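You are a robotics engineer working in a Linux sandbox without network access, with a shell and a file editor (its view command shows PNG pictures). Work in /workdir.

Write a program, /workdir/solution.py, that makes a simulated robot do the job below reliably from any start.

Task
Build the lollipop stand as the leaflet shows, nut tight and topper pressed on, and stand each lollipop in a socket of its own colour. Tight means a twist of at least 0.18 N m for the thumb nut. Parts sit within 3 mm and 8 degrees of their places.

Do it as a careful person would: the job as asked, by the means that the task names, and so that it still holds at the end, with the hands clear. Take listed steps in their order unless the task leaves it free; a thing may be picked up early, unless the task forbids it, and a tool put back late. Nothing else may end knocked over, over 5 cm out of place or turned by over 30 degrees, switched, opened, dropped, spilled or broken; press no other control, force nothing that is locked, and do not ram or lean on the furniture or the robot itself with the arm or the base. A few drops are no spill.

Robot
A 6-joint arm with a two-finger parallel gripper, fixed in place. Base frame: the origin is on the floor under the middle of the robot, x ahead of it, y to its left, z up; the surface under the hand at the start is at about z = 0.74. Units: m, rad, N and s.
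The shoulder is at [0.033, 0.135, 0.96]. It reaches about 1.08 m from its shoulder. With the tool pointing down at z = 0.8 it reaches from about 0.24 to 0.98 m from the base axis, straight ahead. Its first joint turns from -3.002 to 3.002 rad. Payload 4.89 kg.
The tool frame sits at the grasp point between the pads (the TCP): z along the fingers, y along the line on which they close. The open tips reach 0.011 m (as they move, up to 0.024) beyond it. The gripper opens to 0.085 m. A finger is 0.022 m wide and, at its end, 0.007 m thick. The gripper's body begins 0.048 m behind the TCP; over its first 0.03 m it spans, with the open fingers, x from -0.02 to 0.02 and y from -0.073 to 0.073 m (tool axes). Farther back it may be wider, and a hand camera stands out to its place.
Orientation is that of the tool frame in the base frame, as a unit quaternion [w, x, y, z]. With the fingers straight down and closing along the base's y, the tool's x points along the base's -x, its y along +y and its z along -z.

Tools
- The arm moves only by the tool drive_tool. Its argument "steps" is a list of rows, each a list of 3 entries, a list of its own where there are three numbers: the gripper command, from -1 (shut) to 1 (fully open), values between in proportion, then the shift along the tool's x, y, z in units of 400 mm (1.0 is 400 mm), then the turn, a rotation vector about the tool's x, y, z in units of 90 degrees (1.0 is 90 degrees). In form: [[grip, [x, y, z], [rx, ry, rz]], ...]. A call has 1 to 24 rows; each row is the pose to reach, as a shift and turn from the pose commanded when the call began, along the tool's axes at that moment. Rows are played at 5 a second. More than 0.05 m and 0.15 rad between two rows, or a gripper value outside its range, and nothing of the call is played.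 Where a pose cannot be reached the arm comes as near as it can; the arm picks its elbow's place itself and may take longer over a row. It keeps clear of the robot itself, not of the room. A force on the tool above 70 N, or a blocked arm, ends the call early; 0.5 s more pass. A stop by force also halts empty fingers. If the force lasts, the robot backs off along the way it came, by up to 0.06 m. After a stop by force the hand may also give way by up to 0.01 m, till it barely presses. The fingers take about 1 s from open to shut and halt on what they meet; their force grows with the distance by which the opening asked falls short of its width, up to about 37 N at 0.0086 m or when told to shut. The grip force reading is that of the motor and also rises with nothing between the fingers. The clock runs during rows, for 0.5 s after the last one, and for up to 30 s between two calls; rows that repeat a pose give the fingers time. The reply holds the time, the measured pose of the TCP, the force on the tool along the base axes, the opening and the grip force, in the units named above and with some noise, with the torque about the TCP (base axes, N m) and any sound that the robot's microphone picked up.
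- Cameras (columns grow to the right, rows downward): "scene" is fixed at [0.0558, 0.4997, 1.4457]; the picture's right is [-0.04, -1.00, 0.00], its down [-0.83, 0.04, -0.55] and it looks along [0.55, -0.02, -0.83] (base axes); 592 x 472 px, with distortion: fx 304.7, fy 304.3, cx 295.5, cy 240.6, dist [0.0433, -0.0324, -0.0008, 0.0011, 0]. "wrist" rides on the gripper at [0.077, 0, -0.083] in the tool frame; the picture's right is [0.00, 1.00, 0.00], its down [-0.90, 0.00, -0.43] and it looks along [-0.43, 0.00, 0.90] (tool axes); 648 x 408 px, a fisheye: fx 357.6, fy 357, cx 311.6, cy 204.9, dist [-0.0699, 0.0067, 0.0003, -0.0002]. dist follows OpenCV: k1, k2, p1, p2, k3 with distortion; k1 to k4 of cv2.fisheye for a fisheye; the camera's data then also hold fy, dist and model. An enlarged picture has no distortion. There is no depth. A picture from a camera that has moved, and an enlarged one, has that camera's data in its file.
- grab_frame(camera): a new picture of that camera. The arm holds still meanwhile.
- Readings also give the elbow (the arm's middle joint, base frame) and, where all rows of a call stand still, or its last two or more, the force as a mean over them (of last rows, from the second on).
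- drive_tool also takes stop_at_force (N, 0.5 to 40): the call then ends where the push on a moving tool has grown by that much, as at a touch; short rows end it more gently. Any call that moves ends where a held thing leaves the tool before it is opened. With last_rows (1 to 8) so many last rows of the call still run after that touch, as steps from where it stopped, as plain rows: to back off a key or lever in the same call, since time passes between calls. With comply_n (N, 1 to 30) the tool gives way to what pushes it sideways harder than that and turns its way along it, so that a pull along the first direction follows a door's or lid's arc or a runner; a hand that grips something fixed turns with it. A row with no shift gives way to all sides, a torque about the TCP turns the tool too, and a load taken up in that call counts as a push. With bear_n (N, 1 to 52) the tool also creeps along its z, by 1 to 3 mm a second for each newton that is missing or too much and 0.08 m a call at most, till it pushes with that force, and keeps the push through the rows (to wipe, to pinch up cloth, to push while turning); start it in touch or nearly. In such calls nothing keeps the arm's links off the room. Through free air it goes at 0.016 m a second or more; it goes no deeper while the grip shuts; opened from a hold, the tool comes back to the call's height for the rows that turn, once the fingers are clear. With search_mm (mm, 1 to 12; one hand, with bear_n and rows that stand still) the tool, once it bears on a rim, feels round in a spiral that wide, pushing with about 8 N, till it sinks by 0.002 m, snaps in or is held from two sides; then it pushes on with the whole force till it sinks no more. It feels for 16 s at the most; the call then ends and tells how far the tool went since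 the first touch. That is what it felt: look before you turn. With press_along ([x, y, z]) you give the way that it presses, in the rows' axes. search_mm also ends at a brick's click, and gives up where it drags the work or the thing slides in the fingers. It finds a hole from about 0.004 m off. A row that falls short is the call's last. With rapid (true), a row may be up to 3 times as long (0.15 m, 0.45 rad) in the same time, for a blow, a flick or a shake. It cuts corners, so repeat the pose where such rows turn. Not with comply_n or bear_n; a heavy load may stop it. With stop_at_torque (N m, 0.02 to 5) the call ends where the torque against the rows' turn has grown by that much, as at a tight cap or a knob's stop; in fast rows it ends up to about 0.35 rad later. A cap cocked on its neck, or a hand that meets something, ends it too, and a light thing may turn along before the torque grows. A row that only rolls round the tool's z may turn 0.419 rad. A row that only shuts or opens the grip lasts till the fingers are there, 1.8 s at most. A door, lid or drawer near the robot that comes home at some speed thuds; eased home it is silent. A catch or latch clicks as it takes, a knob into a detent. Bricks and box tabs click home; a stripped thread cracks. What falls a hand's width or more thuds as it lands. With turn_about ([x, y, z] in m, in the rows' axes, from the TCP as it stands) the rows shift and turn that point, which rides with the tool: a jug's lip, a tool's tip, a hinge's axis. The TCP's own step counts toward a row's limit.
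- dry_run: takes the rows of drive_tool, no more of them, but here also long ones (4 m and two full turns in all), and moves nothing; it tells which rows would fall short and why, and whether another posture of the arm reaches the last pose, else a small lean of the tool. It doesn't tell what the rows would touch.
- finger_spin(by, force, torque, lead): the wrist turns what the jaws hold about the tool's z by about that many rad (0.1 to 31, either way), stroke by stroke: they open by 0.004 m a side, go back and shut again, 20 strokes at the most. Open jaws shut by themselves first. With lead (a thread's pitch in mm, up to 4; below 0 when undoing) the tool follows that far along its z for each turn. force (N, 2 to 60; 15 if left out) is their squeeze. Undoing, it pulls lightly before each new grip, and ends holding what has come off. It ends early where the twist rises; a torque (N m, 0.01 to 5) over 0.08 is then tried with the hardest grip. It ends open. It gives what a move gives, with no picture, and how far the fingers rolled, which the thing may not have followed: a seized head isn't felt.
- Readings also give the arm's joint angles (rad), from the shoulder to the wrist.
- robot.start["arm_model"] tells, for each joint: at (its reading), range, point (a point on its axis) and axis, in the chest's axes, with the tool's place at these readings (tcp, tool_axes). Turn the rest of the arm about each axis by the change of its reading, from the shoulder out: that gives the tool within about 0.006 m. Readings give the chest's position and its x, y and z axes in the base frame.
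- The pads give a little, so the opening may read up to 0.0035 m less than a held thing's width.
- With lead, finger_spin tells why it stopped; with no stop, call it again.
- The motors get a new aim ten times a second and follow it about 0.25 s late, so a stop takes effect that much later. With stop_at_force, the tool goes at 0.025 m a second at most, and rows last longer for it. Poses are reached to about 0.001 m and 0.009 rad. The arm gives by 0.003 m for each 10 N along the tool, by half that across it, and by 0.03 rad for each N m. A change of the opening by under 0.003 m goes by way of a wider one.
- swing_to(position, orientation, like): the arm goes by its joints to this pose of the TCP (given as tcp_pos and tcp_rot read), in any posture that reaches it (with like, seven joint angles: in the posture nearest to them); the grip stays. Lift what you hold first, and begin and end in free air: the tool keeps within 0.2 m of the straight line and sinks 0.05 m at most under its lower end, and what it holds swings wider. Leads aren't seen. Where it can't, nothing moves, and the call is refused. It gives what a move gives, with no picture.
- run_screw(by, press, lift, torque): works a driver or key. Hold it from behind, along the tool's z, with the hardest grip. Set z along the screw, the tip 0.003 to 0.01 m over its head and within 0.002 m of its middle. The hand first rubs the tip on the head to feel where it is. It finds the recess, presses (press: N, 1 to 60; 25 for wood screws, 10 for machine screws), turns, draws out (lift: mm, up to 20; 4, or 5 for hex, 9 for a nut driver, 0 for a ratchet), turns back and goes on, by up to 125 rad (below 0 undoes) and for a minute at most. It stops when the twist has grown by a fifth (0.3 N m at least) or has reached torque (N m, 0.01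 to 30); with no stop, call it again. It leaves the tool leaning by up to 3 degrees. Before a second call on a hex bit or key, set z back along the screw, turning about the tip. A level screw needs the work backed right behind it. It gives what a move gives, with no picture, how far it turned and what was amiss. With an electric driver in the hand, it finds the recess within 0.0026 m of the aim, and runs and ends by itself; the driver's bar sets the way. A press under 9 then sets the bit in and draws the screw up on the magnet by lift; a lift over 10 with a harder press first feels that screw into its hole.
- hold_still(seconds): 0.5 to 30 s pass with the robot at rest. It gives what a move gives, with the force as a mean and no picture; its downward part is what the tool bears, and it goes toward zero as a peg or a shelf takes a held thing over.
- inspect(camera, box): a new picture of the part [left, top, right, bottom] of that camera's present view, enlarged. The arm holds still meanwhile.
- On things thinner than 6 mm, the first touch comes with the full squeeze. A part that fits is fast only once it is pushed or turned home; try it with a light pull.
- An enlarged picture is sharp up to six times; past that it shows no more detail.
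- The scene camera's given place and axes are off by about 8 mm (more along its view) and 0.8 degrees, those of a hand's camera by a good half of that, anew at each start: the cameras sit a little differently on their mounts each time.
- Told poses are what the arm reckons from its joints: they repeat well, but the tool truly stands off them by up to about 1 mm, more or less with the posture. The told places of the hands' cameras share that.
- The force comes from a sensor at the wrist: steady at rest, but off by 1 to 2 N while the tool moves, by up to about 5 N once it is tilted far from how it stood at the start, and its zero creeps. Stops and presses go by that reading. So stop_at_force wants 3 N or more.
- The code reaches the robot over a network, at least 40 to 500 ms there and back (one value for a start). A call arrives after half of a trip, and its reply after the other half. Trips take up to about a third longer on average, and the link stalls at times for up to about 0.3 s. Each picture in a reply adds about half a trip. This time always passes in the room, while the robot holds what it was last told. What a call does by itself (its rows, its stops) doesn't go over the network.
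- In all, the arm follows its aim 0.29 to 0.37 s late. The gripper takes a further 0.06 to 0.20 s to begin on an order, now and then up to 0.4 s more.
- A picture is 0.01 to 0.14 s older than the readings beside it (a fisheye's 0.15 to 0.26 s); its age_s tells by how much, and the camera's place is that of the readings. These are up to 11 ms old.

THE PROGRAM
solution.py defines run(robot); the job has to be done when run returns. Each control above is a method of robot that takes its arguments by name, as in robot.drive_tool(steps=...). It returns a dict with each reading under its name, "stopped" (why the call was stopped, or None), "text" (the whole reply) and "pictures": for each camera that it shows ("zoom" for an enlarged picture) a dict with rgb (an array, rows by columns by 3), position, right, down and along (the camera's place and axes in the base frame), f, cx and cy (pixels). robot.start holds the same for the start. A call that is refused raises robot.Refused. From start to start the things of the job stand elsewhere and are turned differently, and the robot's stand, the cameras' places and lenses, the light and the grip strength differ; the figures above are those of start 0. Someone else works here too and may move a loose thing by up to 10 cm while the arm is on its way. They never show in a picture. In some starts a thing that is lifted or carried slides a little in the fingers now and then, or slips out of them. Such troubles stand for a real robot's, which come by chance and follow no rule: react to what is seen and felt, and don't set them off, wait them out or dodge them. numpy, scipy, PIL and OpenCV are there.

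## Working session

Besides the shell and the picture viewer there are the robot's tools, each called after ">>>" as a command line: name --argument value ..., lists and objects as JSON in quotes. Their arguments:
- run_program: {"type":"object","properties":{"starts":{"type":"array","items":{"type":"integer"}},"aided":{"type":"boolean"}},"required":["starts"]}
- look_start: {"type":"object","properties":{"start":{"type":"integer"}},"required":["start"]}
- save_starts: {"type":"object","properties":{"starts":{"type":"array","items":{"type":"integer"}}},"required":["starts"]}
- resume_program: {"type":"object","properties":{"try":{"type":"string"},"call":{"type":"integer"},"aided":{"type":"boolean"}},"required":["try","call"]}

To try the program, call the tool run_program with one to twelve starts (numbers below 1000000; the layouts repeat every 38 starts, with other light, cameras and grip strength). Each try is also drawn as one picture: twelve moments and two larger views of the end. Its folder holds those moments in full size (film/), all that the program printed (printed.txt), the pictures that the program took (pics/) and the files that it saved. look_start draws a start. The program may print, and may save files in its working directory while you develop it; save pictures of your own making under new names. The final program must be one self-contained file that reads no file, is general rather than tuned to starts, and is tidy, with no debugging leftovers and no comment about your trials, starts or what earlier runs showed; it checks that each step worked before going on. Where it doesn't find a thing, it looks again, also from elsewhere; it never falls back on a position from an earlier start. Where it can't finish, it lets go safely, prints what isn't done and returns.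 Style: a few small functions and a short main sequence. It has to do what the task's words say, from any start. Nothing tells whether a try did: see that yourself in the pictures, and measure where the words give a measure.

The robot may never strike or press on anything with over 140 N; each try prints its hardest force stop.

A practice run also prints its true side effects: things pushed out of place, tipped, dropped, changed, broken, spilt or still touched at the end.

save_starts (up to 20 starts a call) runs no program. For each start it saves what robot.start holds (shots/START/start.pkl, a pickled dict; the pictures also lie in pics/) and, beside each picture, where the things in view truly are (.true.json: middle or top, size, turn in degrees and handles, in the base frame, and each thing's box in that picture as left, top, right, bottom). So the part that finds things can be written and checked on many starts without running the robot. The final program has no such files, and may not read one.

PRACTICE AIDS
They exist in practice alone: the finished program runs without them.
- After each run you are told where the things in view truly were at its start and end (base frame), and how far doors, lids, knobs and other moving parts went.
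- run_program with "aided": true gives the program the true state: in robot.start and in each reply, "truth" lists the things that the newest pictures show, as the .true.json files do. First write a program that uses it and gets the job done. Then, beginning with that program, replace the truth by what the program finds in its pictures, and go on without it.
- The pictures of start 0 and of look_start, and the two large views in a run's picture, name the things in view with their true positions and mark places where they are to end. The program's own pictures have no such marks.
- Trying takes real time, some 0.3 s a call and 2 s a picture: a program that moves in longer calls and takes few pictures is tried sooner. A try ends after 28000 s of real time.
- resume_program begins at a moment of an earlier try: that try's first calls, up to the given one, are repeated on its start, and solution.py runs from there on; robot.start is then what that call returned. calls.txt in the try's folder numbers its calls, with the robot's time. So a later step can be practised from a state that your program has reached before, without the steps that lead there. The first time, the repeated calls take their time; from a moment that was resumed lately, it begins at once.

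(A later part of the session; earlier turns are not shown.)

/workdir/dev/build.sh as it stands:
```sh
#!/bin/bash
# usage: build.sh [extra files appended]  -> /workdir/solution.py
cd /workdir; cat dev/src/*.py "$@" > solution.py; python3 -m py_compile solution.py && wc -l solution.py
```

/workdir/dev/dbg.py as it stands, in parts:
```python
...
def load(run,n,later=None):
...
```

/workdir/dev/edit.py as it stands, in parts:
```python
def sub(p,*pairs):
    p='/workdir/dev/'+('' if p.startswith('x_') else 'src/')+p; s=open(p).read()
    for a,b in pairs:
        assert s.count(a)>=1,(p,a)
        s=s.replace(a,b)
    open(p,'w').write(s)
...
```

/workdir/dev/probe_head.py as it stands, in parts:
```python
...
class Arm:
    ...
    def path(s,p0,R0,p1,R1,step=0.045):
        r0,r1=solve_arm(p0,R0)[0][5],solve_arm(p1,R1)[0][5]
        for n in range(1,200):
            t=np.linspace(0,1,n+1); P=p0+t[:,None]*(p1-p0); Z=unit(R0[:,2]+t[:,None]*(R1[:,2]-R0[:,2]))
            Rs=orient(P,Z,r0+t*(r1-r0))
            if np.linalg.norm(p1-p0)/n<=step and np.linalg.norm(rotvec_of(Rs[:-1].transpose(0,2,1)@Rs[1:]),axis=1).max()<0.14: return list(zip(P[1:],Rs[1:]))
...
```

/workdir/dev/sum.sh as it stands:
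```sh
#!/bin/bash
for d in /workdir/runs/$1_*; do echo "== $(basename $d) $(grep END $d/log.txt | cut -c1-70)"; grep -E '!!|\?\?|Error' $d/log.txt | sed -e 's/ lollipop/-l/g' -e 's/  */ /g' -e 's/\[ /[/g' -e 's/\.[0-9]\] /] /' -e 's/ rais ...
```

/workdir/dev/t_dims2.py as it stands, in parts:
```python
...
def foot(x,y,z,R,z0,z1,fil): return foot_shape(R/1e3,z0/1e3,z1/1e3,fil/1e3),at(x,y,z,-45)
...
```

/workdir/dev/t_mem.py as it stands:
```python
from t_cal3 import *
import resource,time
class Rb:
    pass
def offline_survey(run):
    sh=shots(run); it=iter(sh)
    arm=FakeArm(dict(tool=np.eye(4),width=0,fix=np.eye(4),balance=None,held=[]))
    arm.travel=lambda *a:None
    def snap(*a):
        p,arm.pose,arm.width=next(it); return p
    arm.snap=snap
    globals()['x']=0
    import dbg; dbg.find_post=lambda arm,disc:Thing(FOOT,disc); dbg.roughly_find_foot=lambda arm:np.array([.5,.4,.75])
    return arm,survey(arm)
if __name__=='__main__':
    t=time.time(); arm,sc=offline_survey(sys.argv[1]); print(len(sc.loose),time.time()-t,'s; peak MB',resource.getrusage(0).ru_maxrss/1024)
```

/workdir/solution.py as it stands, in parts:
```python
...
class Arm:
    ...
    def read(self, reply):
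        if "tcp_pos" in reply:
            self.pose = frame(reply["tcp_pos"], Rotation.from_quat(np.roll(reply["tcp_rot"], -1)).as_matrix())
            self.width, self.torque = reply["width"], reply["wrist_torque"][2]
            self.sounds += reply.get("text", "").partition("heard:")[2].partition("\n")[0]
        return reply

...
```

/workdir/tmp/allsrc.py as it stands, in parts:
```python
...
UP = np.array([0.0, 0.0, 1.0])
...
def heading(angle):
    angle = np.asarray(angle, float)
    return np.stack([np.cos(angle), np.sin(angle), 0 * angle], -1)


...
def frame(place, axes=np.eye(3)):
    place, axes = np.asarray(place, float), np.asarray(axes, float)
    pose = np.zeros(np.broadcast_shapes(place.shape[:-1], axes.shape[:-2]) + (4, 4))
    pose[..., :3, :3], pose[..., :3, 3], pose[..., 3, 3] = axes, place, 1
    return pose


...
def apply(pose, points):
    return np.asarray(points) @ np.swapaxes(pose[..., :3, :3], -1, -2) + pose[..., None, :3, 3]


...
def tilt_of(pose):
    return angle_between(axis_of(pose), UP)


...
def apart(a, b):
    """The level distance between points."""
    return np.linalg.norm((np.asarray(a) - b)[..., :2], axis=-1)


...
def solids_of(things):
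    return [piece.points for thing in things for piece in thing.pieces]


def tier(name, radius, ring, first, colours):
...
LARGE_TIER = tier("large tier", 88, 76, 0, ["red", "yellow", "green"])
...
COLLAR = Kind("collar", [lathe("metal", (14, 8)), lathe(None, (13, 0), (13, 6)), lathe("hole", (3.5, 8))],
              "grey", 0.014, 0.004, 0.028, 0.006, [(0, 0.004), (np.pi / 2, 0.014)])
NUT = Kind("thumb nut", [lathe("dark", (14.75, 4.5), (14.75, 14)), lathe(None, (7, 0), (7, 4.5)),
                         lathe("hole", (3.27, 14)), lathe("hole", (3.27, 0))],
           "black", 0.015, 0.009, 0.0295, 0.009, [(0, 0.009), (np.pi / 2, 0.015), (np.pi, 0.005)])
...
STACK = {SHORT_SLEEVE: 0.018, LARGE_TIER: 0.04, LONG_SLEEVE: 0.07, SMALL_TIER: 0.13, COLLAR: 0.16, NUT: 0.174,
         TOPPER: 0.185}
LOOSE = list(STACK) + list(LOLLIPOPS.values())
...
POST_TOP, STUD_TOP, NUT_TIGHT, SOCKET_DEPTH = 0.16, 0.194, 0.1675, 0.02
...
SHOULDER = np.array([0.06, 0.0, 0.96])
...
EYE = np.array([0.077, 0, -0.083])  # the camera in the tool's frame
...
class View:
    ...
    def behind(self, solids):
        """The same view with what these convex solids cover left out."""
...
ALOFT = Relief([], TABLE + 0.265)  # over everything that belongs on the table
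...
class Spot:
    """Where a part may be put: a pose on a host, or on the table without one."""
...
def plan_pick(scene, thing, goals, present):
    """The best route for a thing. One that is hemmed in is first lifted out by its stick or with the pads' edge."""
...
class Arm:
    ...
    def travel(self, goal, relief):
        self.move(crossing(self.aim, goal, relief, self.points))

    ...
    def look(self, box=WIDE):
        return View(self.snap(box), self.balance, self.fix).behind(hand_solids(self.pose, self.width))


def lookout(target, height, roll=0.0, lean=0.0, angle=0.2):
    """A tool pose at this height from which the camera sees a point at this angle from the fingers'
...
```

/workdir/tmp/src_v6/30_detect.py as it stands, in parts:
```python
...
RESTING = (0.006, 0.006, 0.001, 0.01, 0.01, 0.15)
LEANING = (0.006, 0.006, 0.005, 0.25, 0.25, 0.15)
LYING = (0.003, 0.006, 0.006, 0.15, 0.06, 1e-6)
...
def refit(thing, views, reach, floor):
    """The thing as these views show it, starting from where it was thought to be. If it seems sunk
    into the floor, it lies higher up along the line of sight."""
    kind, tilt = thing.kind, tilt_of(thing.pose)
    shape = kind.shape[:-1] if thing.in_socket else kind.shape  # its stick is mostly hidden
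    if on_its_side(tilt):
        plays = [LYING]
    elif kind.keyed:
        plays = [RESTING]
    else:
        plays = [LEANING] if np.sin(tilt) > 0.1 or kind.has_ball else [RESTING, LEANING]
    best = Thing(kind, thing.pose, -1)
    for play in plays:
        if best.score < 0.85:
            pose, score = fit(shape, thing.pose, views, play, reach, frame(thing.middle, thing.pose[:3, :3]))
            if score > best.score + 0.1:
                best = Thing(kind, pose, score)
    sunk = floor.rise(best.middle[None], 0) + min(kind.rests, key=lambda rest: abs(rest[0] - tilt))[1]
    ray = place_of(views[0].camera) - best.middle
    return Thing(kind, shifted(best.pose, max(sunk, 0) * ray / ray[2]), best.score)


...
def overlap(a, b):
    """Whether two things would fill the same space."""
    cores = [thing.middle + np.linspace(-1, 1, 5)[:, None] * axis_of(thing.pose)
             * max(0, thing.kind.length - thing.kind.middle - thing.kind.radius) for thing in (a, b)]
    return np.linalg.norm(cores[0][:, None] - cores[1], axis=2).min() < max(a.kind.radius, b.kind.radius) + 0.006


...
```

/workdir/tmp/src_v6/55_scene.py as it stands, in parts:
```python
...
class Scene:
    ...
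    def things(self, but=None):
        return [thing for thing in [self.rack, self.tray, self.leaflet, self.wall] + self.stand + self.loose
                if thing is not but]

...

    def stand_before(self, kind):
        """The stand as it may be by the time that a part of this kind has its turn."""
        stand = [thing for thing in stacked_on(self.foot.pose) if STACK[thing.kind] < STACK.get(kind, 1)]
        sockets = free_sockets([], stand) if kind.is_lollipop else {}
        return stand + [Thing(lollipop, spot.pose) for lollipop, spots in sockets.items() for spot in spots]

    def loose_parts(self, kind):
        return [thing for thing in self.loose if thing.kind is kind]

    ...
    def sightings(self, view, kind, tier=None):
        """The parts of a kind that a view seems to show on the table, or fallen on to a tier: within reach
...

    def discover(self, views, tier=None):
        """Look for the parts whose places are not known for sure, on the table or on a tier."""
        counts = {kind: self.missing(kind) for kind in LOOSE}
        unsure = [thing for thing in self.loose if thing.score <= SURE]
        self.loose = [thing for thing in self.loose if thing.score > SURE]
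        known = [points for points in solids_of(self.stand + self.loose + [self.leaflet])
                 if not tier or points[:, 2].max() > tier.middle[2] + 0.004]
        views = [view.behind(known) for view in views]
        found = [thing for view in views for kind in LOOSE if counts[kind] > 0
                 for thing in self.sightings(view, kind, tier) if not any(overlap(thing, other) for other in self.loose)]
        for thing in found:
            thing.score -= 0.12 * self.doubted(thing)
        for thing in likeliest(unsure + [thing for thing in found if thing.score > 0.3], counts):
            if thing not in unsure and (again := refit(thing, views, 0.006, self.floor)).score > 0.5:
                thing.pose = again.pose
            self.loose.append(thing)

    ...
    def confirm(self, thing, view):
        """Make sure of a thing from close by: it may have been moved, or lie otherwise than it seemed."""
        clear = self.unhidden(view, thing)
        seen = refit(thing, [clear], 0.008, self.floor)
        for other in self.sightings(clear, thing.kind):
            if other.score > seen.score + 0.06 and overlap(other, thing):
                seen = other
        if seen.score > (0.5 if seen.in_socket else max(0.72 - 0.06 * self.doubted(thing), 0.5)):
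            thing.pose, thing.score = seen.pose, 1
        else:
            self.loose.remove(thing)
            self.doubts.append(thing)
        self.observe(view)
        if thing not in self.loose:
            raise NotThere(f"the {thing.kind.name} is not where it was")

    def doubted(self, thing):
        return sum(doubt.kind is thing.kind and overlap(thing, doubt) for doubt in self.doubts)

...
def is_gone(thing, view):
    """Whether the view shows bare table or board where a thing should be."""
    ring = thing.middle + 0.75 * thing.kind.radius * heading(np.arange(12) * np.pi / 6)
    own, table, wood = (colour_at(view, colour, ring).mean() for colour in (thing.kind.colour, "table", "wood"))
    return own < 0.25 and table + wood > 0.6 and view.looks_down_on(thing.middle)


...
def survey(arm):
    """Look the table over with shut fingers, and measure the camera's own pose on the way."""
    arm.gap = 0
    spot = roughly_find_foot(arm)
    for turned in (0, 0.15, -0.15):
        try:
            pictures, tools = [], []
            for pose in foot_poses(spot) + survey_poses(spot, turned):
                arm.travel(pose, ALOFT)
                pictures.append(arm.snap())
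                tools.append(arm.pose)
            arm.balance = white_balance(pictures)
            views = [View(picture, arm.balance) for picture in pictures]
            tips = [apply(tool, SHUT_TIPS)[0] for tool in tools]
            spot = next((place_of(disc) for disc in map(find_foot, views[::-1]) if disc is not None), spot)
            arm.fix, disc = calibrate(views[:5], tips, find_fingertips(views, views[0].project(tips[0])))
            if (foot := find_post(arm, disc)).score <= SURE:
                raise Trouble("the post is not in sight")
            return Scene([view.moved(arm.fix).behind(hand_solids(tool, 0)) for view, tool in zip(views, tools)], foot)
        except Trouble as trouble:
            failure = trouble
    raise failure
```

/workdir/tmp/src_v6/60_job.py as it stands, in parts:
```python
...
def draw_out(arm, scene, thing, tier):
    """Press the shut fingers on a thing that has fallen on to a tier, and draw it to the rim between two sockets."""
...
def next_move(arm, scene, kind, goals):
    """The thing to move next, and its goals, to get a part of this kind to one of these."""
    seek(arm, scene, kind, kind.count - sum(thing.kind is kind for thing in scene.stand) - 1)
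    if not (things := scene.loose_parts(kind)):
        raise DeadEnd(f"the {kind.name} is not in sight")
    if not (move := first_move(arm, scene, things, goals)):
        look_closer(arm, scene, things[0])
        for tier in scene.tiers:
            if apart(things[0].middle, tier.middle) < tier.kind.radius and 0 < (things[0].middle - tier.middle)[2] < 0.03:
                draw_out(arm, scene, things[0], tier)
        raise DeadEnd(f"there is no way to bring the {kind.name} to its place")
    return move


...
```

```bash
cd /workdir/dev; cp -r src ../tmp/src_v6b; cat > /tmp/e1.py <<'EOF'
import sys; sys.path.insert(0,'/workdir/dev')
from edit import *
sub('55_scene.py',
 ("    ring = thing.middle + 0.75 * thing.kind.radius * heading(np.arange(12) * np.pi / 6)\n",
  "    ring = apply(thing.pose, 0.75 * thing.kind.radius * heading(np.arange(12) * np.pi / 6) + thing.kind.middle * UP)\n"),
 ("""        found = [thing for view in views for kind in LOOSE if counts[kind] > 0
                 for thing in self.sightings(view, kind, tier) if not any(overlap(thing, other) for other in self.loose)]
""","""        found = [thing for view in views for kind in LOOSE if counts[kind] > 0
                 for thing in self.sightings(view, kind, tier) if self.has_room_for(thing)]
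"""),
 ("""    def discover(self, views, tier=None):
""","""    def has_room_for(self, thing):
        \"\"\"Whether no loose part is in a thing's place. A tier may have fallen on to small ones.\"\"\"
        return not any(overlap(thing, other) and other.kind.radius > thing.kind.radius / 3 for other in self.loose)

    def discover(self, views, tier=None):
"""),
 ("""    def stand_before(self, kind):
""","""    def tier_under(self, thing):
        \"\"\"The tier of the stand that a loose thing lies on, or None.\"\"\"
        return next((tier for tier in self.tiers if apart(thing.middle, tier.middle) < tier.kind.radius
                     and 0 < (thing.middle - tier.middle)[2] < 0.03), None)

    def stand_before(self, kind):
"""),
 ("""        if seen.score > (0.5 if seen.in_socket else max(0.72 - 0.06 * self.doubted(thing), 0.5)):
""","""        partly_hidden = seen.in_socket or self.tier_under(seen)
        if seen.score > (0.5 if partly_hidden else max(0.72 - 0.06 * self.doubted(thing), 0.5)):
"""))
sub('30_detect.py',
 ("LEANING = (","PROPPED = (0.006, 0.006, 0.006, 0.08, 0.08, 0.15)\nLEANING = ("),
 ("        plays = [RESTING]\n","        plays = [RESTING, PROPPED]\n"))
sub('60_job.py',
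 ("""    arm.gap = 0
    arm.travel(lookout(thing.middle, 1.06, lean=np.interp(apart(thing.middle, SHOULDER), [0.7, 1.1], [0, 0.5])), ALOFT)
    scene.confirm(thing, arm.look())
""","""    \"\"\"Make sure of a thing from above, and from a side where the stand does not hide it.\"\"\"
    lean, arm.gap = np.interp(apart(thing.middle, SHOULDER), [0.7, 1.1], [0, 0.5]), 0
    poses = [lookout(thing.middle, 1.06, roll, lean) for roll in (0, -1.3, 1.3, -2.6, 2.6)]
    arm.travel(max(poses, key=lambda pose: min(apart(apply(pose, EYE)[0], scene.foot.middle), 0.15)), ALOFT)
    scene.confirm(thing, arm.look())
"""),
 ("""        for tier in scene.tiers:
            if apart(things[0].middle, tier.middle) < tier.kind.radius and 0 < (things[0].middle - tier.middle)[2] < 0.03:
                draw_out(arm, scene, things[0], tier)
""","""        if tier := scene.tier_under(things[0]):
            draw_out(arm, scene, things[0], tier)
"""))
EOF
python3 /tmp/e1.py; cat > t_prop.py <<'EOF'
from dbg import *
run='041_start1267'
for n in range(20,36):
    arm,sc,v=load(run,n)
    for t in sc.stand+sc.loose: t.score=1
    s=list(sc.sightings(v.behind(solids_of(sc.stand+sc.loose+[sc.leaflet])),LARGE_TIER))
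    print(n,[(t.middle*1e3,round(np.degrees(tilt_of(t.pose)),1),round(t.score,2),sc.has_room_for(t)) for t in s])
for n in (92,95,100,104):
    arm,sc,v=load('041_start1601',n)
    for t in sc.loose_parts(NUT):
        try: sc.confirm(t,v); print(n,'ok',t.middle*1e3,np.degrees(tilt_of(t.pose)))
        except Trouble as e: print(n,e, refit(t,[v],.008,sc.floor).score, is_gone(t,v))
for n in (60,66):
    arm,sc,v=load('041_start1111',n)
    for t in sc.loose_parts(COLLAR):
        try: sc.confirm(t,v); print(n,'ok',t.middle*1e3,np.degrees(tilt_of(t.pose)), plan_pick(sc,t,[Spot(frame(STACK[COLLAR]*UP),sc.foot,STUD_TOP-STACK[COLLAR])],arm.pose)[0].cost)
        except Trouble as e: print(n,e)
EOF
python3 t_prop.py; python3 dbg.py 041_start1601 92 95 85
```

```text
20 []
21 [(array([275.5, 492.9, 751.6]), np.float64(4.0), 0.98, True)]
22 [(array([275.1, 492.9, 752.2]), np.float64(4.0), 0.98, True)]
23 [(array([275.3, 493.2, 752.1]), np.float64(4.0), 0.97, True)]
24 [(array([275.6, 492.6, 751.5]), np.float64(4.2), 0.98, True)]
25 []
26 []
27 [(array([275.3, 493. , 751.8]), np.float64(4.0), 0.96, True)]
28 [(array([275.7, 493.8, 752.3]), np.float64(3.5), 0.98, True)]
29 []
30 [(array([278.1, 494.4, 749.2]), np.float64(3.7), 0.95, True)]
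31 [(array([275.2, 493.2, 751.8]), np.float64(3.7), 0.96, True)]
32 []
33 []
34 []
35 [(array([270.9, 494.1, 745.1]), np.float64(0.1), 0.71, True)]
92 the thumb nut is not where it was 0.6785714285714286 False
95 the thumb nut is not where it was 0.6785714285714286 False
100 the thumb nut is not where it was 0.6785714285714286 False
104 the thumb nut is not where it was 0.6071428571428571 False
60 ok [421.1 590.3 788. ] 0.0053540300582510525 inf
66 ok [421.1 590.3 788. ] 0.006953746097247061 inf
```

View /workdir/tmp/a.png

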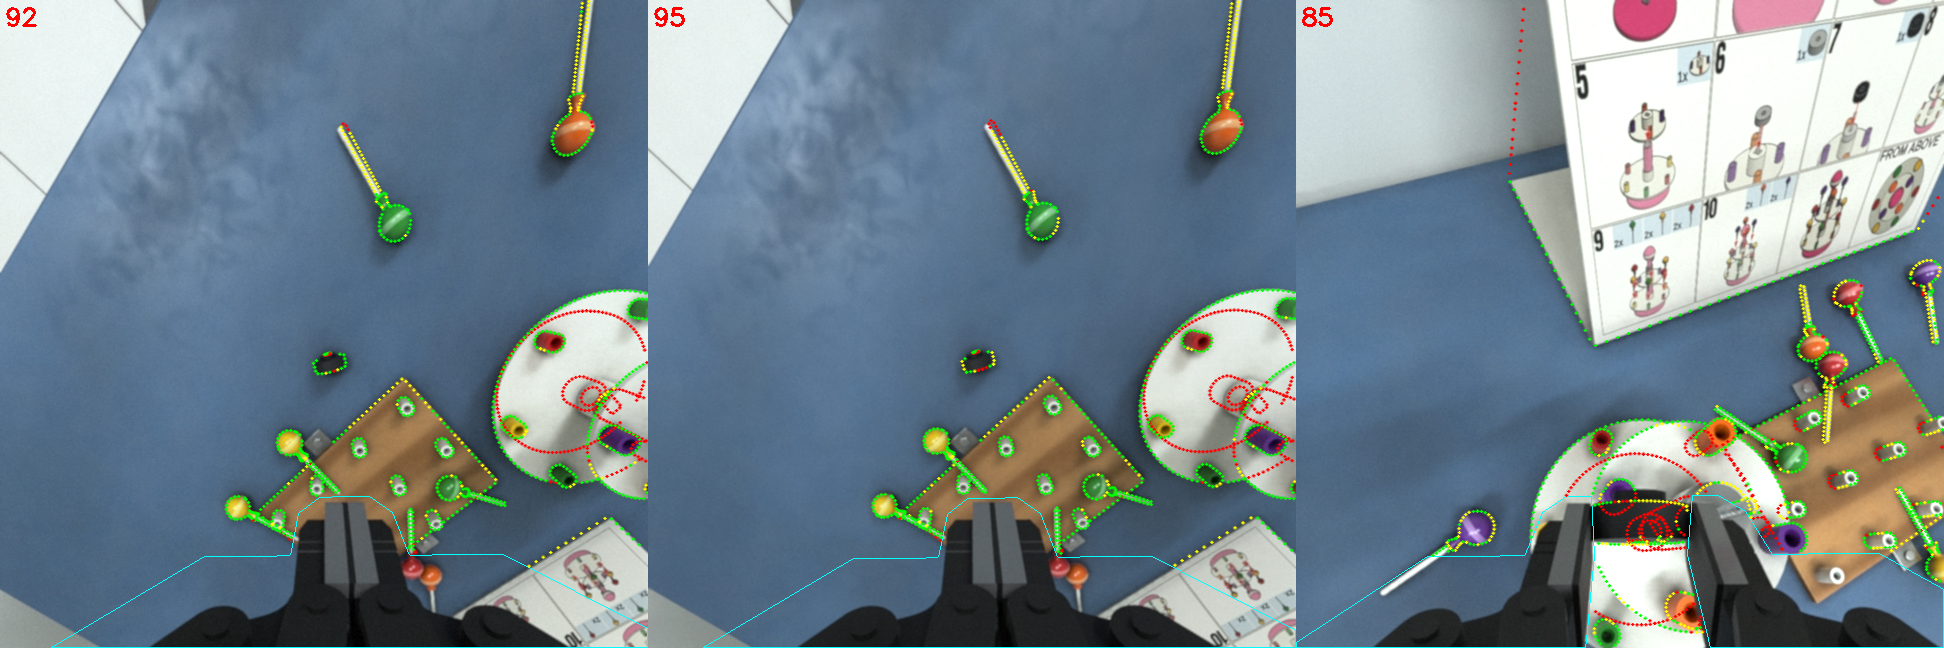

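```bash
cd /workdir; dev/build.sh; awk 'length>120{print FILENAME": "FNR": "length}' solution.py; python3 - <<'EOF'
import re,ast
s=open('/workdir/solution.py').read()
t=ast.parse(s)
names=set()
for n in ast.walk(t):
    if isinstance(n,(ast.FunctionDef,ast.ClassDef)): names.add(n.name)
for n in t.body:
    if isinstance(n,ast.Assign):
        for x in ast.walk(n.targets[0]):
            if isinstance(x,ast.Name): names.add(x.id)
    if isinstance(n,(ast.Import,ast.ImportFrom)):
        for a in n.names: names.add(a.asname or a.name)
print([n for n in names if len(re.findall(r'\b'+re.escape(n)+r'\b',s))<2])
print(sorted([(n.end_lineno-n.lineno+1,n.name) for n in ast.walk(t) if isinstance(n,ast.FunctionDef)])[-8:])
EOF
grep -nE "#.*(start|trial|run |runs|tried|seen in)" solution.py | head; grep -n "print" solution.py; cat dev/t_surv.py | head -40
```

```text
1888 solution.py
[]
[(20, 'refit'), (21, '__init__'), (21, 'judge'), (22, 'find_edges'), (22, 'survey'), (23, 'fit'), (25, 'fit_held'), (29, 'outline')]
1874:    print(f"Not done: {trouble}. Still to place: {', '.join(left) or 'nothing'}.")
1878:        print(f"The hand is not clear: {another}")
from t_mem import *
import dbg
dbg.find_post=lambda arm,disc:Thing(FOOT,disc)
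def truth(start):
    d=json.load(open(glob.glob(f'/workdir/shots/{start}/pics/*scene*.true.json')[0])); return d['things'] if isinstance(d,dict) else d
def check(run):
    arm,sc=offline_survey(run); T=[t for t in truth(int(run.split('start')[1])) if t['name']!='stand foot']; used=set(); out=''
    for t in T:
        c=[(np.linalg.norm(along(x.pose,x.kind.length/2)-t['centre']),i) for i,x in enumerate(sc.loose) if t['name'] in x.kind.name]
        d,i=min(c,default=(9,0))
        if d<0.012: used.add(i)
        else: out+=f" MISS {t['name']} {t['centre'][:2]} d={d*1e3:.0f}"
    for i,x in enumerate(sc.loose):
        if i not in used and (x.score<0.8 or any(t['name'] in x.kind.name for t in T)): out+=f' EXTRA {x.kind.name} {(x.middle*1e3).round()} {x.score:.2f}'
    print(run,len(sc.loose),[k.name for k in LOOSE if sc.missing(k)],out,flush=True)
if __name__=='__main__':
    for r in sys.argv[1:]: check(r)
```

```bash
cd /workdir/dev; (python3 t_surv.py $(cd ../runs; ls -d 033_*) > /tmp/s1.txt 2>&1 &) ; python3 t_surv.py $(cd ../runs; ls -d 032_*) > /tmp/s2.txt 2>&1; sleep 5; cat /tmp/s1.txt /tmp/s2.txt | cut -c1-200
```

```text
033_start2 17 [] 
033_start27 17 [] 
033_start28 17 [] 
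033_start29 17 [] 
033_start34 17 [] 
033_start35 17 ['short sleeve'] 
033_start36 17 [] 
032_start23 17 [] 
032_start24 17 [] 
032_start25 17 [] 
032_start26 17 [] 
032_start28 17 [] 
032_start30 17 ['topper']  EXTRA topper [ 73. 872. 764.] 0.75
032_start31 17 []  MISS short sleeve [0.816, 0.158] d=249 EXTRA short sleeve [1000.   -9.  751.] 0.82
032_start32 17 [] 
```

```bash
cd /workdir; cp -r dev/src tmp/src_v7; dev/build.sh dev/x_debug.py
```

```text
2132 solution.py
```

>>> run_program --starts '[2289,2292,2293,2296,2298,2301,2308,2313]'

```text
start 2289: the program ran to its end; ended at 1548 s after 604 calls; force stops 0; side effects: none; picture: runs/042_start2289/film.png
truly, at the start (base frame, m): stand foot middle [0.482, 0.554, 0.837], turned -130.0 degrees; large tier middle [0.135, 0.517, 0.755], turned -132.0 degrees; small tier middle [0.43, 0.809, 0.755], turned 67.0 degrees; short sleeve middle [0.094, 0.711, 0.755], turned -125.0 degrees; long sleeve middle [0.0, 0.699, 0.77], turned -33.0 degrees; collar middle [-0.011, 0.641, 0.744], turned 150.0 degrees; lollipop middle [0.554, 0.133, 0.748], turned 42.0 degrees; lollipop middle [0.444, 0.369, 0.748], turned 40.0 degrees; lollipop middle [0.596, 0.397, 0.753], turned -25.0 degrees; lollipop middle [0.522, 0.233, 0.752], turned -60.0 degrees; lollipop middle [0.673, 0.428, 0.748], turned 44.0 degrees; lollipop middle [0.664, 0.154, 0.752], turned 32.0 degrees; lollipop middle [0.509, 0.405, 0.748], turned 133.0 degrees; lollipop middle [0.342, 0.343, 0.748], turned 82.0 degrees; lollipop middle [0.827, 0.211, 0.748], turned 5.0 degrees; lollipop middle [0.305, 0.241, 0.748], turned -10.0 degrees
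truly, at the end (base frame, m): stand foot middle [0.484, 0.553, 0.837], turned -124.0 degrees; large tier middle [0.484, 0.554, 0.795], turned -127.0 degrees; small tier middle [0.484, 0.553, 0.884], turned 51.0 degrees; long sleeve middle [0.483, 0.553, 0.84], turned -82.0 degrees; collar middle [0.483, 0.554, 0.903], turned 84.0 degrees; lollipop middle [0.441, 0.493, 0.832], turned 158.0 degrees; lollipop middle [0.516, 0.482, 0.832], turned -153.0 degrees; lollipop middle [0.41, 0.564, 0.832], turned 72.0 degrees; lollipop middle [0.528, 0.616, 0.832], turned -51.0 degrees; lollipop middle [0.457, 0.622, 0.832], turned 24.0 degrees; lollipop middle [0.558, 0.542, 0.832], turned -107.0 degrees; lollipop middle [0.476, 0.598, 0.921], turned 26.0 degrees; lollipop middle [0.44, 0.549, 0.921], turned 116.0 degrees; lollipop middle [0.487, 0.51, 0.921], turned -163.0 degrees; lollipop middle [0.526, 0.556, 0.921], turned -103.0 degrees; thumb nut middle [0.484, 0.553, 0.914], turned -129.0 degrees

start 2292: the program ran to its end; ended at 1169 s after 566 calls; force stops 0; side effects: none; picture: runs/042_start2292/film.png
truly, at the start (base frame, m): stand foot middle [0.532, 0.493, 0.837], turned -42.0 degrees; large tier middle [0.252, 0.531, 0.755], turned 133.0 degrees; small tier middle [0.612, 0.807, 0.755], turned 82.0 degrees; short sleeve middle [0.059, 0.776, 0.751], turned 146.0 degrees; long sleeve middle [0.198, 0.686, 0.77], turned 168.0 degrees; collar middle [0.409, 0.704, 0.744], turned 0.0 degrees; lollipop middle [0.712, 0.481, 0.748], turned 106.0 degrees; lollipop middle [0.724, 0.121, 0.748], turned 114.0 degrees; lollipop middle [0.777, 0.405, 0.748], turned -154.0 degrees; lollipop middle [0.545, 0.215, 0.748], turned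 139.0 degrees; lollipop middle [0.703, 0.327, 0.756], turned 85.0 degrees; lollipop middle [0.843, 0.276, 0.753], turned -153.0 degrees; lollipop middle [0.637, 0.271, 0.752], turned 67.0 degrees; lollipop middle [0.478, 0.313, 0.748], turned -29.0 degrees; lollipop middle [0.647, 0.571, 0.748], turned 97.0 degrees; lollipop middle [0.407, 0.392, 0.748], turned -7.0 degrees
truly, at the end (base frame, m): stand foot middle [0.533, 0.493, 0.837], turned -43.0 degrees; large tier middle [0.533, 0.493, 0.795], turned 134.0 degrees; small tier middle [0.533, 0.493, 0.884], turned 132.0 degrees; long sleeve middle [0.532, 0.492, 0.84], turned 138.0 degrees; collar middle [0.533, 0.493, 0.903], turned -45.0 degrees; lollipop middle [0.479, 0.548, 0.832], turned 39.0 degrees; lollipop middle [0.458, 0.473, 0.832], turned 128.0 degrees; lollipop middle [0.51, 0.418, 0.832], turned -171.0 degrees; lollipop middle [0.585, 0.439, 0.832], turned -120.0 degrees; lollipop middle [0.605, 0.509, 0.832], turned -101.0 degrees; lollipop middle [0.552, 0.569, 0.832], turned -15.0 degrees; lollipop middle [0.574, 0.491, 0.921], turned -173.0 degrees; lollipop middle [0.537, 0.534, 0.921], turned -13.0 degrees; lollipop middle [0.489, 0.495, 0.921], turned 104.0 degrees; lollipop middle [0.528, 0.45, 0.921], turned 167.0 degrees; thumb nut middle [0.533, 0.493, 0.914], turned -161.0 degrees

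start 2293: the program ran to its end; ended at 1142 s after 544 calls; force stops 0; side effects: none; picture: runs/042_start2293/film.png
truly, at the start (base frame, m): stand foot middle [0.376, 0.383, 0.837], turned -95.0 degrees; large tier middle [0.104, 0.591, 0.755], turned 175.0 degrees; small tier middle [0.456, 0.726, 0.755], turned -144.0 degrees; short sleeve middle [0.356, 0.551, 0.751], turned 126.0 degrees; long sleeve middle [-0.004, 0.786, 0.77], turned -145.0 degrees; collar middle [0.273, 0.735, 0.744], turned 54.0 degrees; lollipop middle [0.57, 0.49, 0.748], turned -48.0 degrees; lollipop middle [0.462, 0.525, 0.748], turned 70.0 degrees; lollipop middle [0.655, 0.196, 0.752], turned -29.0 degrees; lollipop middle [0.678, 0.4, 0.75], turned 167.0 degrees; lollipop middle [0.307, 0.515, 0.748], turned -155.0 degrees; lollipop middle [0.703, 0.282, 0.754], turned -83.0 degrees; lollipop middle [0.74, 0.15, 0.748], turned -54.0 degrees; lollipop middle [0.575, 0.294, 0.756], turned -99.0 degrees; lollipop middle [0.574, 0.667, 0.748], turned 8.0 degrees; lollipop middle [0.503, 0.079, 0.748], turned -173.0 degrees
truly, at the end (base frame, m): large tier middle [0.374, 0.385, 0.795], turned 77.0 degrees; small tier middle [0.374, 0.385, 0.884], turned -105.0 degrees; collar middle [0.374, 0.385, 0.903], turned 3.0 degrees; lollipop middle [0.357, 0.314, 0.832], turned -168.0 degrees; lollipop middle [0.428, 0.335, 0.832], turned -149.0 degrees; lollipop middle [0.301, 0.365, 0.832], turned 81.0 degrees; lollipop middle [0.394, 0.458, 0.832], turned 2.0 degrees; lollipop middle [0.32, 0.434, 0.832], turned 61.0 degrees; lollipop middle [0.447, 0.407, 0.832], turned -67.0 degrees; lollipop middle [0.352, 0.423, 0.921], turned 21.0 degrees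; lollipop middle [0.338, 0.365, 0.921], turned 101.0 degrees; lollipop middle [0.394, 0.349, 0.921], turned -159.0 degrees; lollipop middle [0.41, 0.405, 0.921], turned -90.0 degrees; thumb nut middle [0.374, 0.385, 0.914], turned 166.0 degrees; ball topper middle [0.374, 0.385, 0.963], turned -117.0 degrees

start 2296: the program ran to its end; ended at 1107 s after 502 calls; force stops 0; side effects: none; picture: runs/042_start2296/film.png
truly, at the start (base frame, m): stand foot middle [0.324, 0.356, 0.837], turned -150.0 degrees; large tier middle [0.26, 0.612, 0.755], turned -55.0 degrees; small tier middle [0.42, 0.772, 0.755], turned 122.0 degrees; short sleeve middle [0.186, 0.475, 0.751], turned 123.0 degrees; long sleeve middle [0.134, 0.815, 0.77], turned -125.0 degrees; collar middle [0.527, 0.562, 0.744], turned -106.0 degrees; lollipop middle [0.809, 0.153, 0.748], turned 117.0 degrees; lollipop middle [0.622, 0.386, 0.752], turned -171.0 degrees; lollipop middle [0.73, 0.057, 0.748], turned -52.0 degrees; lollipop middle [0.601, 0.095, 0.748], turned -103.0 degrees; lollipop middle [0.683, 0.187, 0.754], turned -138.0 degrees; lollipop middle [0.502, 0.407, 0.748], turned 27.0 degrees; lollipop middle [0.411, 0.544, 0.748], turned -24.0 degrees; lollipop middle [0.569, 0.48, 0.748], turned -138.0 degrees; lollipop middle [0.602, 0.521, 0.748], turned 39.0 degrees; lollipop middle [0.716, 0.229, 0.755], turned -123.0 degrees
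truly, at the end (base frame, m): stand foot middle [0.342, 0.391, 0.837], turned -150.0 degrees; large tier middle [0.342, 0.391, 0.795], turned -154.0 degrees; small tier middle [0.342, 0.392, 0.884], turned 25.0 degrees; long sleeve middle [0.342, 0.391, 0.84], turned -99.0 degrees; collar middle [0.342, 0.392, 0.903], turned -131.0 degrees; lollipop middle [0.274, 0.357, 0.832], turned 91.0 degrees; lollipop middle [0.348, 0.464, 0.832], turned 21.0 degrees; lollipop middle [0.403, 0.349, 0.832], turned -139.0 degrees; lollipop middle [0.413, 0.427, 0.832], turned -79.0 degrees; lollipop middle [0.336, 0.317, 0.832], turned 171.0 degrees; lollipop middle [0.282, 0.435, 0.832], turned 52.0 degrees; lollipop middle [0.359, 0.432, 0.921], turned 0.0 degrees; lollipop middle [0.381, 0.375, 0.921], turned -120.0 degrees; lollipop middle [0.329, 0.351, 0.921], turned 139.0 degrees; lollipop middle [0.304, 0.405, 0.921], turned 111.0 degrees; thumb nut middle [0.342, 0.391, 0.914], turned 125.0 degrees

start 2298: the program ran to its end; ended at 1157 s after 498 calls; force stops 0; side effects: none; picture: runs/042_start2298/film.png
truly, at the start (base frame, m): stand foot middle [0.382, 0.345, 0.837], turned 49.0 degrees; large tier middle [0.196, 0.568, 0.755], turned -59.0 degrees; small tier middle [0.476, 0.481, 0.755], turned 27.0 degrees; short sleeve middle [0.066, 0.731, 0.751], turned 2.0 degrees; long sleeve middle [0.232, 0.312, 0.77], turned 93.0 degrees; collar middle [0.416, 0.59, 0.744], turned 137.0 degrees; lollipop middle [0.58, 0.377, 0.752], turned 169.0 degrees; lollipop middle [0.266, 0.431, 0.748], turned 86.0 degrees; lollipop middle [0.546, 0.379, 0.748], turned -18.0 degrees; lollipop middle [0.469, 0.167, 0.748], turned -37.0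 degrees; lollipop middle [0.737, 0.26, 0.756], turned -141.0 degrees; lollipop middle [0.635, 0.17, 0.754], turned 129.0 degrees; lollipop middle [0.54, 0.105, 0.748], turned 159.0 degrees; lollipop middle [0.625, 0.241, 0.756], turned 51.0 degrees; lollipop middle [0.703, 0.406, 0.748], turned -167.0 degrees; lollipop middle [0.655, 0.387, 0.753], turned -7.0 degrees
truly, at the end (base frame, m): stand foot middle [0.382, 0.345, 0.837], turned 48.0 degrees; large tier middle [0.382, 0.345, 0.795], turned -135.0 degrees; small tier middle [0.382, 0.345, 0.884], turned 43.0 degrees; long sleeve middle [0.381, 0.345, 0.84], turned 133.0 degrees; collar middle [0.381, 0.344, 0.903], turned 94.0 degrees; lollipop middle [0.325, 0.292, 0.832], turned 120.0 degrees; lollipop middle [0.363, 0.42, 0.832], turned 39.0 degrees; lollipop middle [0.311, 0.366, 0.832], turned 119.0 degrees; lollipop middle [0.437, 0.396, 0.832], turned -11.0 degrees; lollipop middle [0.398, 0.272, 0.832], turned -180.0 degrees; lollipop middle [0.457, 0.326, 0.832], turned -120.0 degrees; lollipop middle [0.377, 0.301, 0.921], turned -162.0 degrees; lollipop middle [0.428, 0.346, 0.921], turned -81.0 degrees; lollipop middle [0.386, 0.39, 0.921], turned -2.0 degrees; lollipop middle [0.339, 0.348, 0.921], turned 83.0 degrees; thumb nut middle [0.382, 0.345, 0.914], turned -73.0 degrees

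start 2301: the program ran to its end; ended at 1386 s after 608 calls; force stops 0; side effects: none; picture: runs/042_start2301/film.png
truly, at the start (base frame, m): stand foot middle [0.484, 0.533, 0.837], turned -150.0 degrees; large tier middle [0.191, 0.613, 0.755], turned 34.0 degrees; small tier middle [0.432, 0.854, 0.755], turned -93.0 degrees; short sleeve middle [0.338, 0.928, 0.751], turned -54.0 degrees; long sleeve middle [0.219, 0.952, 0.77], turned -106.0 degrees; collar middle [0.026, 0.571, 0.744], turned 172.0 degrees; lollipop middle [0.282, 0.229, 0.748], turned 137.0 degrees; lollipop middle [0.612, 0.395, 0.753], turned -93.0 degrees; lollipop middle [0.562, 0.062, 0.748], turned 149.0 degrees; lollipop middle [0.454, 0.215, 0.748], turned -12.0 degrees; lollipop middle [0.258, 0.36, 0.748], turned 32.0 degrees; lollipop middle [0.33, 0.408, 0.748], turned 23.0 degrees; lollipop middle [0.418, 0.354, 0.748], turned -165.0 degrees; lollipop middle [0.287, 0.461, 0.748], turned -110.0 degrees; lollipop middle [0.344, 0.494, 0.748], turned 81.0 degrees; lollipop middle [0.627, 0.278, 0.756], turned -19.0 degrees
truly, at the end (base frame, m): large tier middle [0.415, 0.492, 0.795], turned 24.0 degrees; small tier middle [0.415, 0.492, 0.884], turned -157.0 degrees; collar middle [0.414, 0.491, 0.903], turned 105.0 degrees; lollipop middle [0.482, 0.525, 0.832], turned -80.0 degrees; lollipop middle [0.422, 0.565, 0.832], turned 77.0 degrees; lollipop middle [0.477, 0.451, 0.832], turned 173.0 degrees; lollipop middle [0.344, 0.463, 0.832], turned 110.0 degrees; lollipop middle [0.41, 0.416, 0.832], turned -171.0 degrees; lollipop middle [0.354, 0.534, 0.832], turned 40.0 degrees; lollipop middle [0.432, 0.53, 0.921], turned -13.0 degrees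; lollipop middle [0.376, 0.51, 0.921], turned 48.0 degrees; lollipop middle [0.396, 0.453, 0.921], turned 159.0 degrees; lollipop middle [0.454, 0.473, 0.921], turned -103.0 degrees; thumb nut middle [0.414, 0.492, 0.914], turned -123.0 degrees; ball topper middle [0.414, 0.492, 0.963], turned 114.0 degrees

start 2308: the program ran to its end; ended at 1313 s after 590 calls; force stops 0; side effects: none; picture: runs/042_start2308/film.png
truly, at the start (base frame, m): stand foot middle [0.485, 0.42, 0.837], turned -150.0 degrees; large tier middle [0.483, 0.736, 0.755], turned 134.0 degrees; small tier middle [0.638, 0.618, 0.755], turned 37.0 degrees; short sleeve middle [0.286, 0.675, 0.751], turned 8.0 degrees; long sleeve middle [0.167, 0.8, 0.77], turned 52.0 degrees; collar middle [0.245, 0.565, 0.744], turned 13.0 degrees; lollipop middle [0.689, 0.348, 0.756], turned 8.0 degrees; lollipop middle [0.395, 0.604, 0.748], turned -174.0 degrees; lollipop middle [0.792, 0.228, 0.752], turned -132.0 degrees; lollipop middle [0.916, 0.297, 0.748], turned 133.0 degrees; lollipop middle [0.923, 0.196, 0.748], turned 154.0 degrees; lollipop middle [0.72, 0.082, 0.748], turned 132.0 degrees; lollipop middle [0.727, 0.518, 0.748], turned -127.0 degrees; lollipop middle [0.773, 0.402, 0.752], turned 146.0 degrees; lollipop middle [0.826, 0.323, 0.753], turned -6.0 degrees; lollipop middle [0.704, 0.443, 0.748], turned -126.0 degrees
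truly, at the end (base frame, m): stand foot middle [0.431, 0.389, 0.837], turned -154.0 degrees; large tier middle [0.431, 0.389, 0.795], turned 23.0 degrees; small tier middle [0.431, 0.389, 0.884], turned 21.0 degrees; long sleeve middle [0.431, 0.389, 0.84], turned 92.0 degrees; collar middle [0.431, 0.389, 0.903], turned -35.0 degrees; lollipop middle [0.498, 0.42, 0.832], turned -92.0 degrees; lollipop middle [0.44, 0.465, 0.832], turned 18.0 degrees; lollipop middle [0.368, 0.433, 0.832], turned -72.0 degrees; lollipop middle [0.362, 0.362, 0.832], turned 148.0 degrees; lollipop middle [0.418, 0.314, 0.832], turned -172.0 degrees; lollipop middle [0.488, 0.342, 0.832], turned -132.0 degrees; lollipop middle [0.449, 0.426, 0.921], turned -14.0 degrees; lollipop middle [0.47, 0.37, 0.921], turned -124.0 degrees; lollipop middle [0.411, 0.351, 0.921], turned 149.0 degrees; lollipop middle [0.39, 0.407, 0.921], turned 95.0 degrees; thumb nut middle [0.431, 0.389, 0.914], turned -71.0 degrees

start 2313: the program ran to its end; ended at 1131 s after 467 calls; force stops 0; side effects: none; picture: runs/042_start2313/film.png
truly, at the start (base frame, m): stand foot middle [0.587, 0.445, 0.837], turned -45.0 degrees; large tier middle [0.239, 0.521, 0.755], turned 58.0 degrees; small tier middle [0.524, 0.752, 0.755], turned -12.0 degrees; short sleeve middle [0.425, 0.435, 0.751], turned -15.0 degrees; long sleeve middle [0.679, 0.573, 0.77], turned -146.0 degrees; collar middle [0.689, 0.636, 0.744], turned 58.0 degrees; lollipop middle [0.73, 0.042, 0.748], turned 113.0 degrees; lollipop middle [0.743, 0.524, 0.748], turned -67.0 degrees; lollipop middle [0.769, 0.202, 0.756], turned -154.0 degrees; lollipop middle [0.632, 0.234, 0.748], turned 73.0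 degrees; lollipop middle [0.652, 0.302, 0.752], turned -64.0 degrees; lollipop middle [0.728, 0.373, 0.753], turned 14.0 degrees; lollipop middle [0.429, 0.302, 0.748], turned 16.0 degrees; lollipop middle [0.54, 0.276, 0.748], turned -64.0 degrees; lollipop middle [0.574, 0.17, 0.748], turned -137.0 degrees; lollipop middle [0.661, 0.113, 0.748], turned 41.0 degrees
truly, at the end (base frame, m): stand foot middle [0.587, 0.445, 0.837], turned -46.0 degrees; large tier middle [0.587, 0.445, 0.795], turned 130.0 degrees; small tier middle [0.587, 0.445, 0.884], turned -51.0 degrees; long sleeve middle [0.587, 0.445, 0.84], turned -156.0 degrees; collar middle [0.586, 0.444, 0.903], turned 28.0 degrees; lollipop middle [0.634, 0.385, 0.832], turned -124.0 degrees; lollipop middle [0.515, 0.432, 0.832], turned 114.0 degrees; lollipop middle [0.56, 0.375, 0.832], turned 146.0 degrees; lollipop middle [0.537, 0.5, 0.832], turned 65.0 degrees; lollipop middle [0.659, 0.46, 0.832], turned -81.0 degrees; lollipop middle [0.612, 0.513, 0.832], turned -24.0 degrees; lollipop middle [0.544, 0.452, 0.921], turned 95.0 degrees; lollipop middle [0.589, 0.49, 0.921], turned -16.0 degrees; lollipop middle [0.628, 0.439, 0.921], turned -116.0 degrees; lollipop middle [0.582, 0.404, 0.921], turned -175.0 degrees; thumb nut middle [0.587, 0.445, 0.914], turned -102.0 degrees
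```

```bash
cd /workdir; dev/sum.sh 042 12; cat runs/042_*/printed.txt | head; for d in runs/042_*; do grep -c snap $d/log.txt; done | xargs; cd dev; cat t_end.py; python3 t_end.py 042
```

```text
== 042_start2289 [ 604 1547.2] END real 2310s cpu 99s pictures 155 MB 369
[29 84] !! short sleeve is not where it was
[63 168] !! collar is not where it was
[81 214] ?? MISSED foot short 115.6 large tier
[87 227] ?? MISSED foot short 115.9 large tier
[93 240] ?? MISSED foot short 116.0 large tier
[99 253] ?? MISSED foot short 116.1 large tier
[105 266] ?? MISSED foot short 116.2 large tier
[111 279] ?? MISSED foot short 118.7 large tier
[117 292] ?? MISSED foot short 116.1 large tier
[123 305] ?? MISSED foot short 118.9 large tier
[126 308] !! large tier does not go into its place
[201 500] !! collar slipped out of the fingers
 twist True n=96 ... 22 21 21 24 26 4 42 57 0 -02]
== 042_start2292 [ 566 1168.3] END real 1924s cpu 102s pictures 134 MB 378
[52 123] ?? HOLD CHANGED large tier [4. -0. 3.1] #20
[322 701] !! green-l is not where it was
[495 1036] !! purple-l slipped out of the fingers
 twist True n=137 ... 21 17 17 14 08 08 18 26 02 0]
== 042_start2293 [ 544 1141.3] END real 1816s cpu 95s pictures 122 MB 329
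[276 621] ?? MISSED foot short 8.5 topper
 twist True n=128 ... 05 17 21 25 35 43 31 26 -01 -02]
== 042_start2296 [ 502 1106.3] END real 1805s cpu 84s pictures 119 MB 331
[43 99] ?? MOVE FOOT by [22.5 39. 0. ]
[64 148] ?? foot off site by [-4.7 -3.4 -0.2]
[332 774] ?? HOLD CHANGED green-l [2.8 7.1 -5.3] #65
[334 776] ?? HOLD CHANGED green-l [-4.2 -0.1 4.9] #66
[366 837] ?? HOLD CHANGED yellow-l [-1. 6.2 -0. ] #77
 twist True n=117 ... 17 18 14 16 21 35 41 46 01 -01]
== 042_start2298 [ 498 1156.9] END real 1745s cpu 100s pictures 122 MB 329
[297 742] ?? HOLD CHANGED yellow-l [-0.8 0.3 4.1] #62
 twist True n=93 ... 29 24 22 14 19 32 39 5 0 -01]
== 042_start2301 [ 608 1385.8] END real 2275s cpu 100s pictures 144 MB 427
[59 146] ?? MOVE FOOT by [-69.3 -40. 0. ]
[81 199] ?? foot off site by [0.7 0.4 -0. ]
[350 834] ?? HOLD CHANGED green-l [5.8 7.6 -9.9] #63
[352 836] ?? HOLD CHANGED green-l [-7.1 0.3 9. ] #64
[370 871] ?? HOLD CHANGED yellow-l [-1.6 6.4 -1.3] #70
[402 938] ?? HOLD CHANGED green-l [12.2 7.2 -21.6] #80
[402 938] !! green-l does not go into its place
[407 951] !! green-l slipped out of the fingers
[476 1097] !! yellow-l slipped out of the fingers
[495 1139] ?? HOLD CHANGED yellow-l [5.1 -0.4 -4.3] #108
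[513 1177] ?? HOLD CHANGED purple-l [10. 6.9 -18.4] #114
[513 1177] !! purple-l does not go into its place
 twist True n=137 ... 2 18 16 11 08 12 26 34 02 0]
== 042_start2308 [ 590 1313.2] END real 2062s cpu 117s pictures 144 MB 371
[36 85] !! foot is not where it was
[145 324] ?? MISSED foot short 20.6 thumb nut
[150 331] ?? MISSED foot short 20.0 thumb nut
[285 685] !! topper is not where it was
 twist True n=108 ... 24 24 22 14 25 37 44 52 03 02]
== 042_start2313 [ 467 1130.7] END real 1814s cpu 84s pictures 113 MB 330
 twist True n=92 ... 25 26 25 28 27 32 28 49 01 0]
1 1 1 1 1 1 1 1
from dbg import *
ims=[]
for d in sorted(glob.glob(f'/workdir/runs/{sys.argv[1]}_*')):
    run=os.path.basename(d); fs=sorted(glob.glob(d+'/pics/*zoom*.png')+glob.glob(d+'/pics/*wrist*.png'))
    for f in (fs[-4],fs[-2]):
        im=cv2.imread(f); im=np.clip(im*(110/np.median(im)),0,255).astype('u1')
        cv2.putText(im,run.split('start')[1],(130,120),0,1.2,(0,0,255),3)
        ims.append(im[80:440,130:490] if f is fs[-4] else im[270:550,170:450])
sheet([cv2.resize(i,(300,300)) for i in ims],'/workdir/tmp/a.png',4,300)
```

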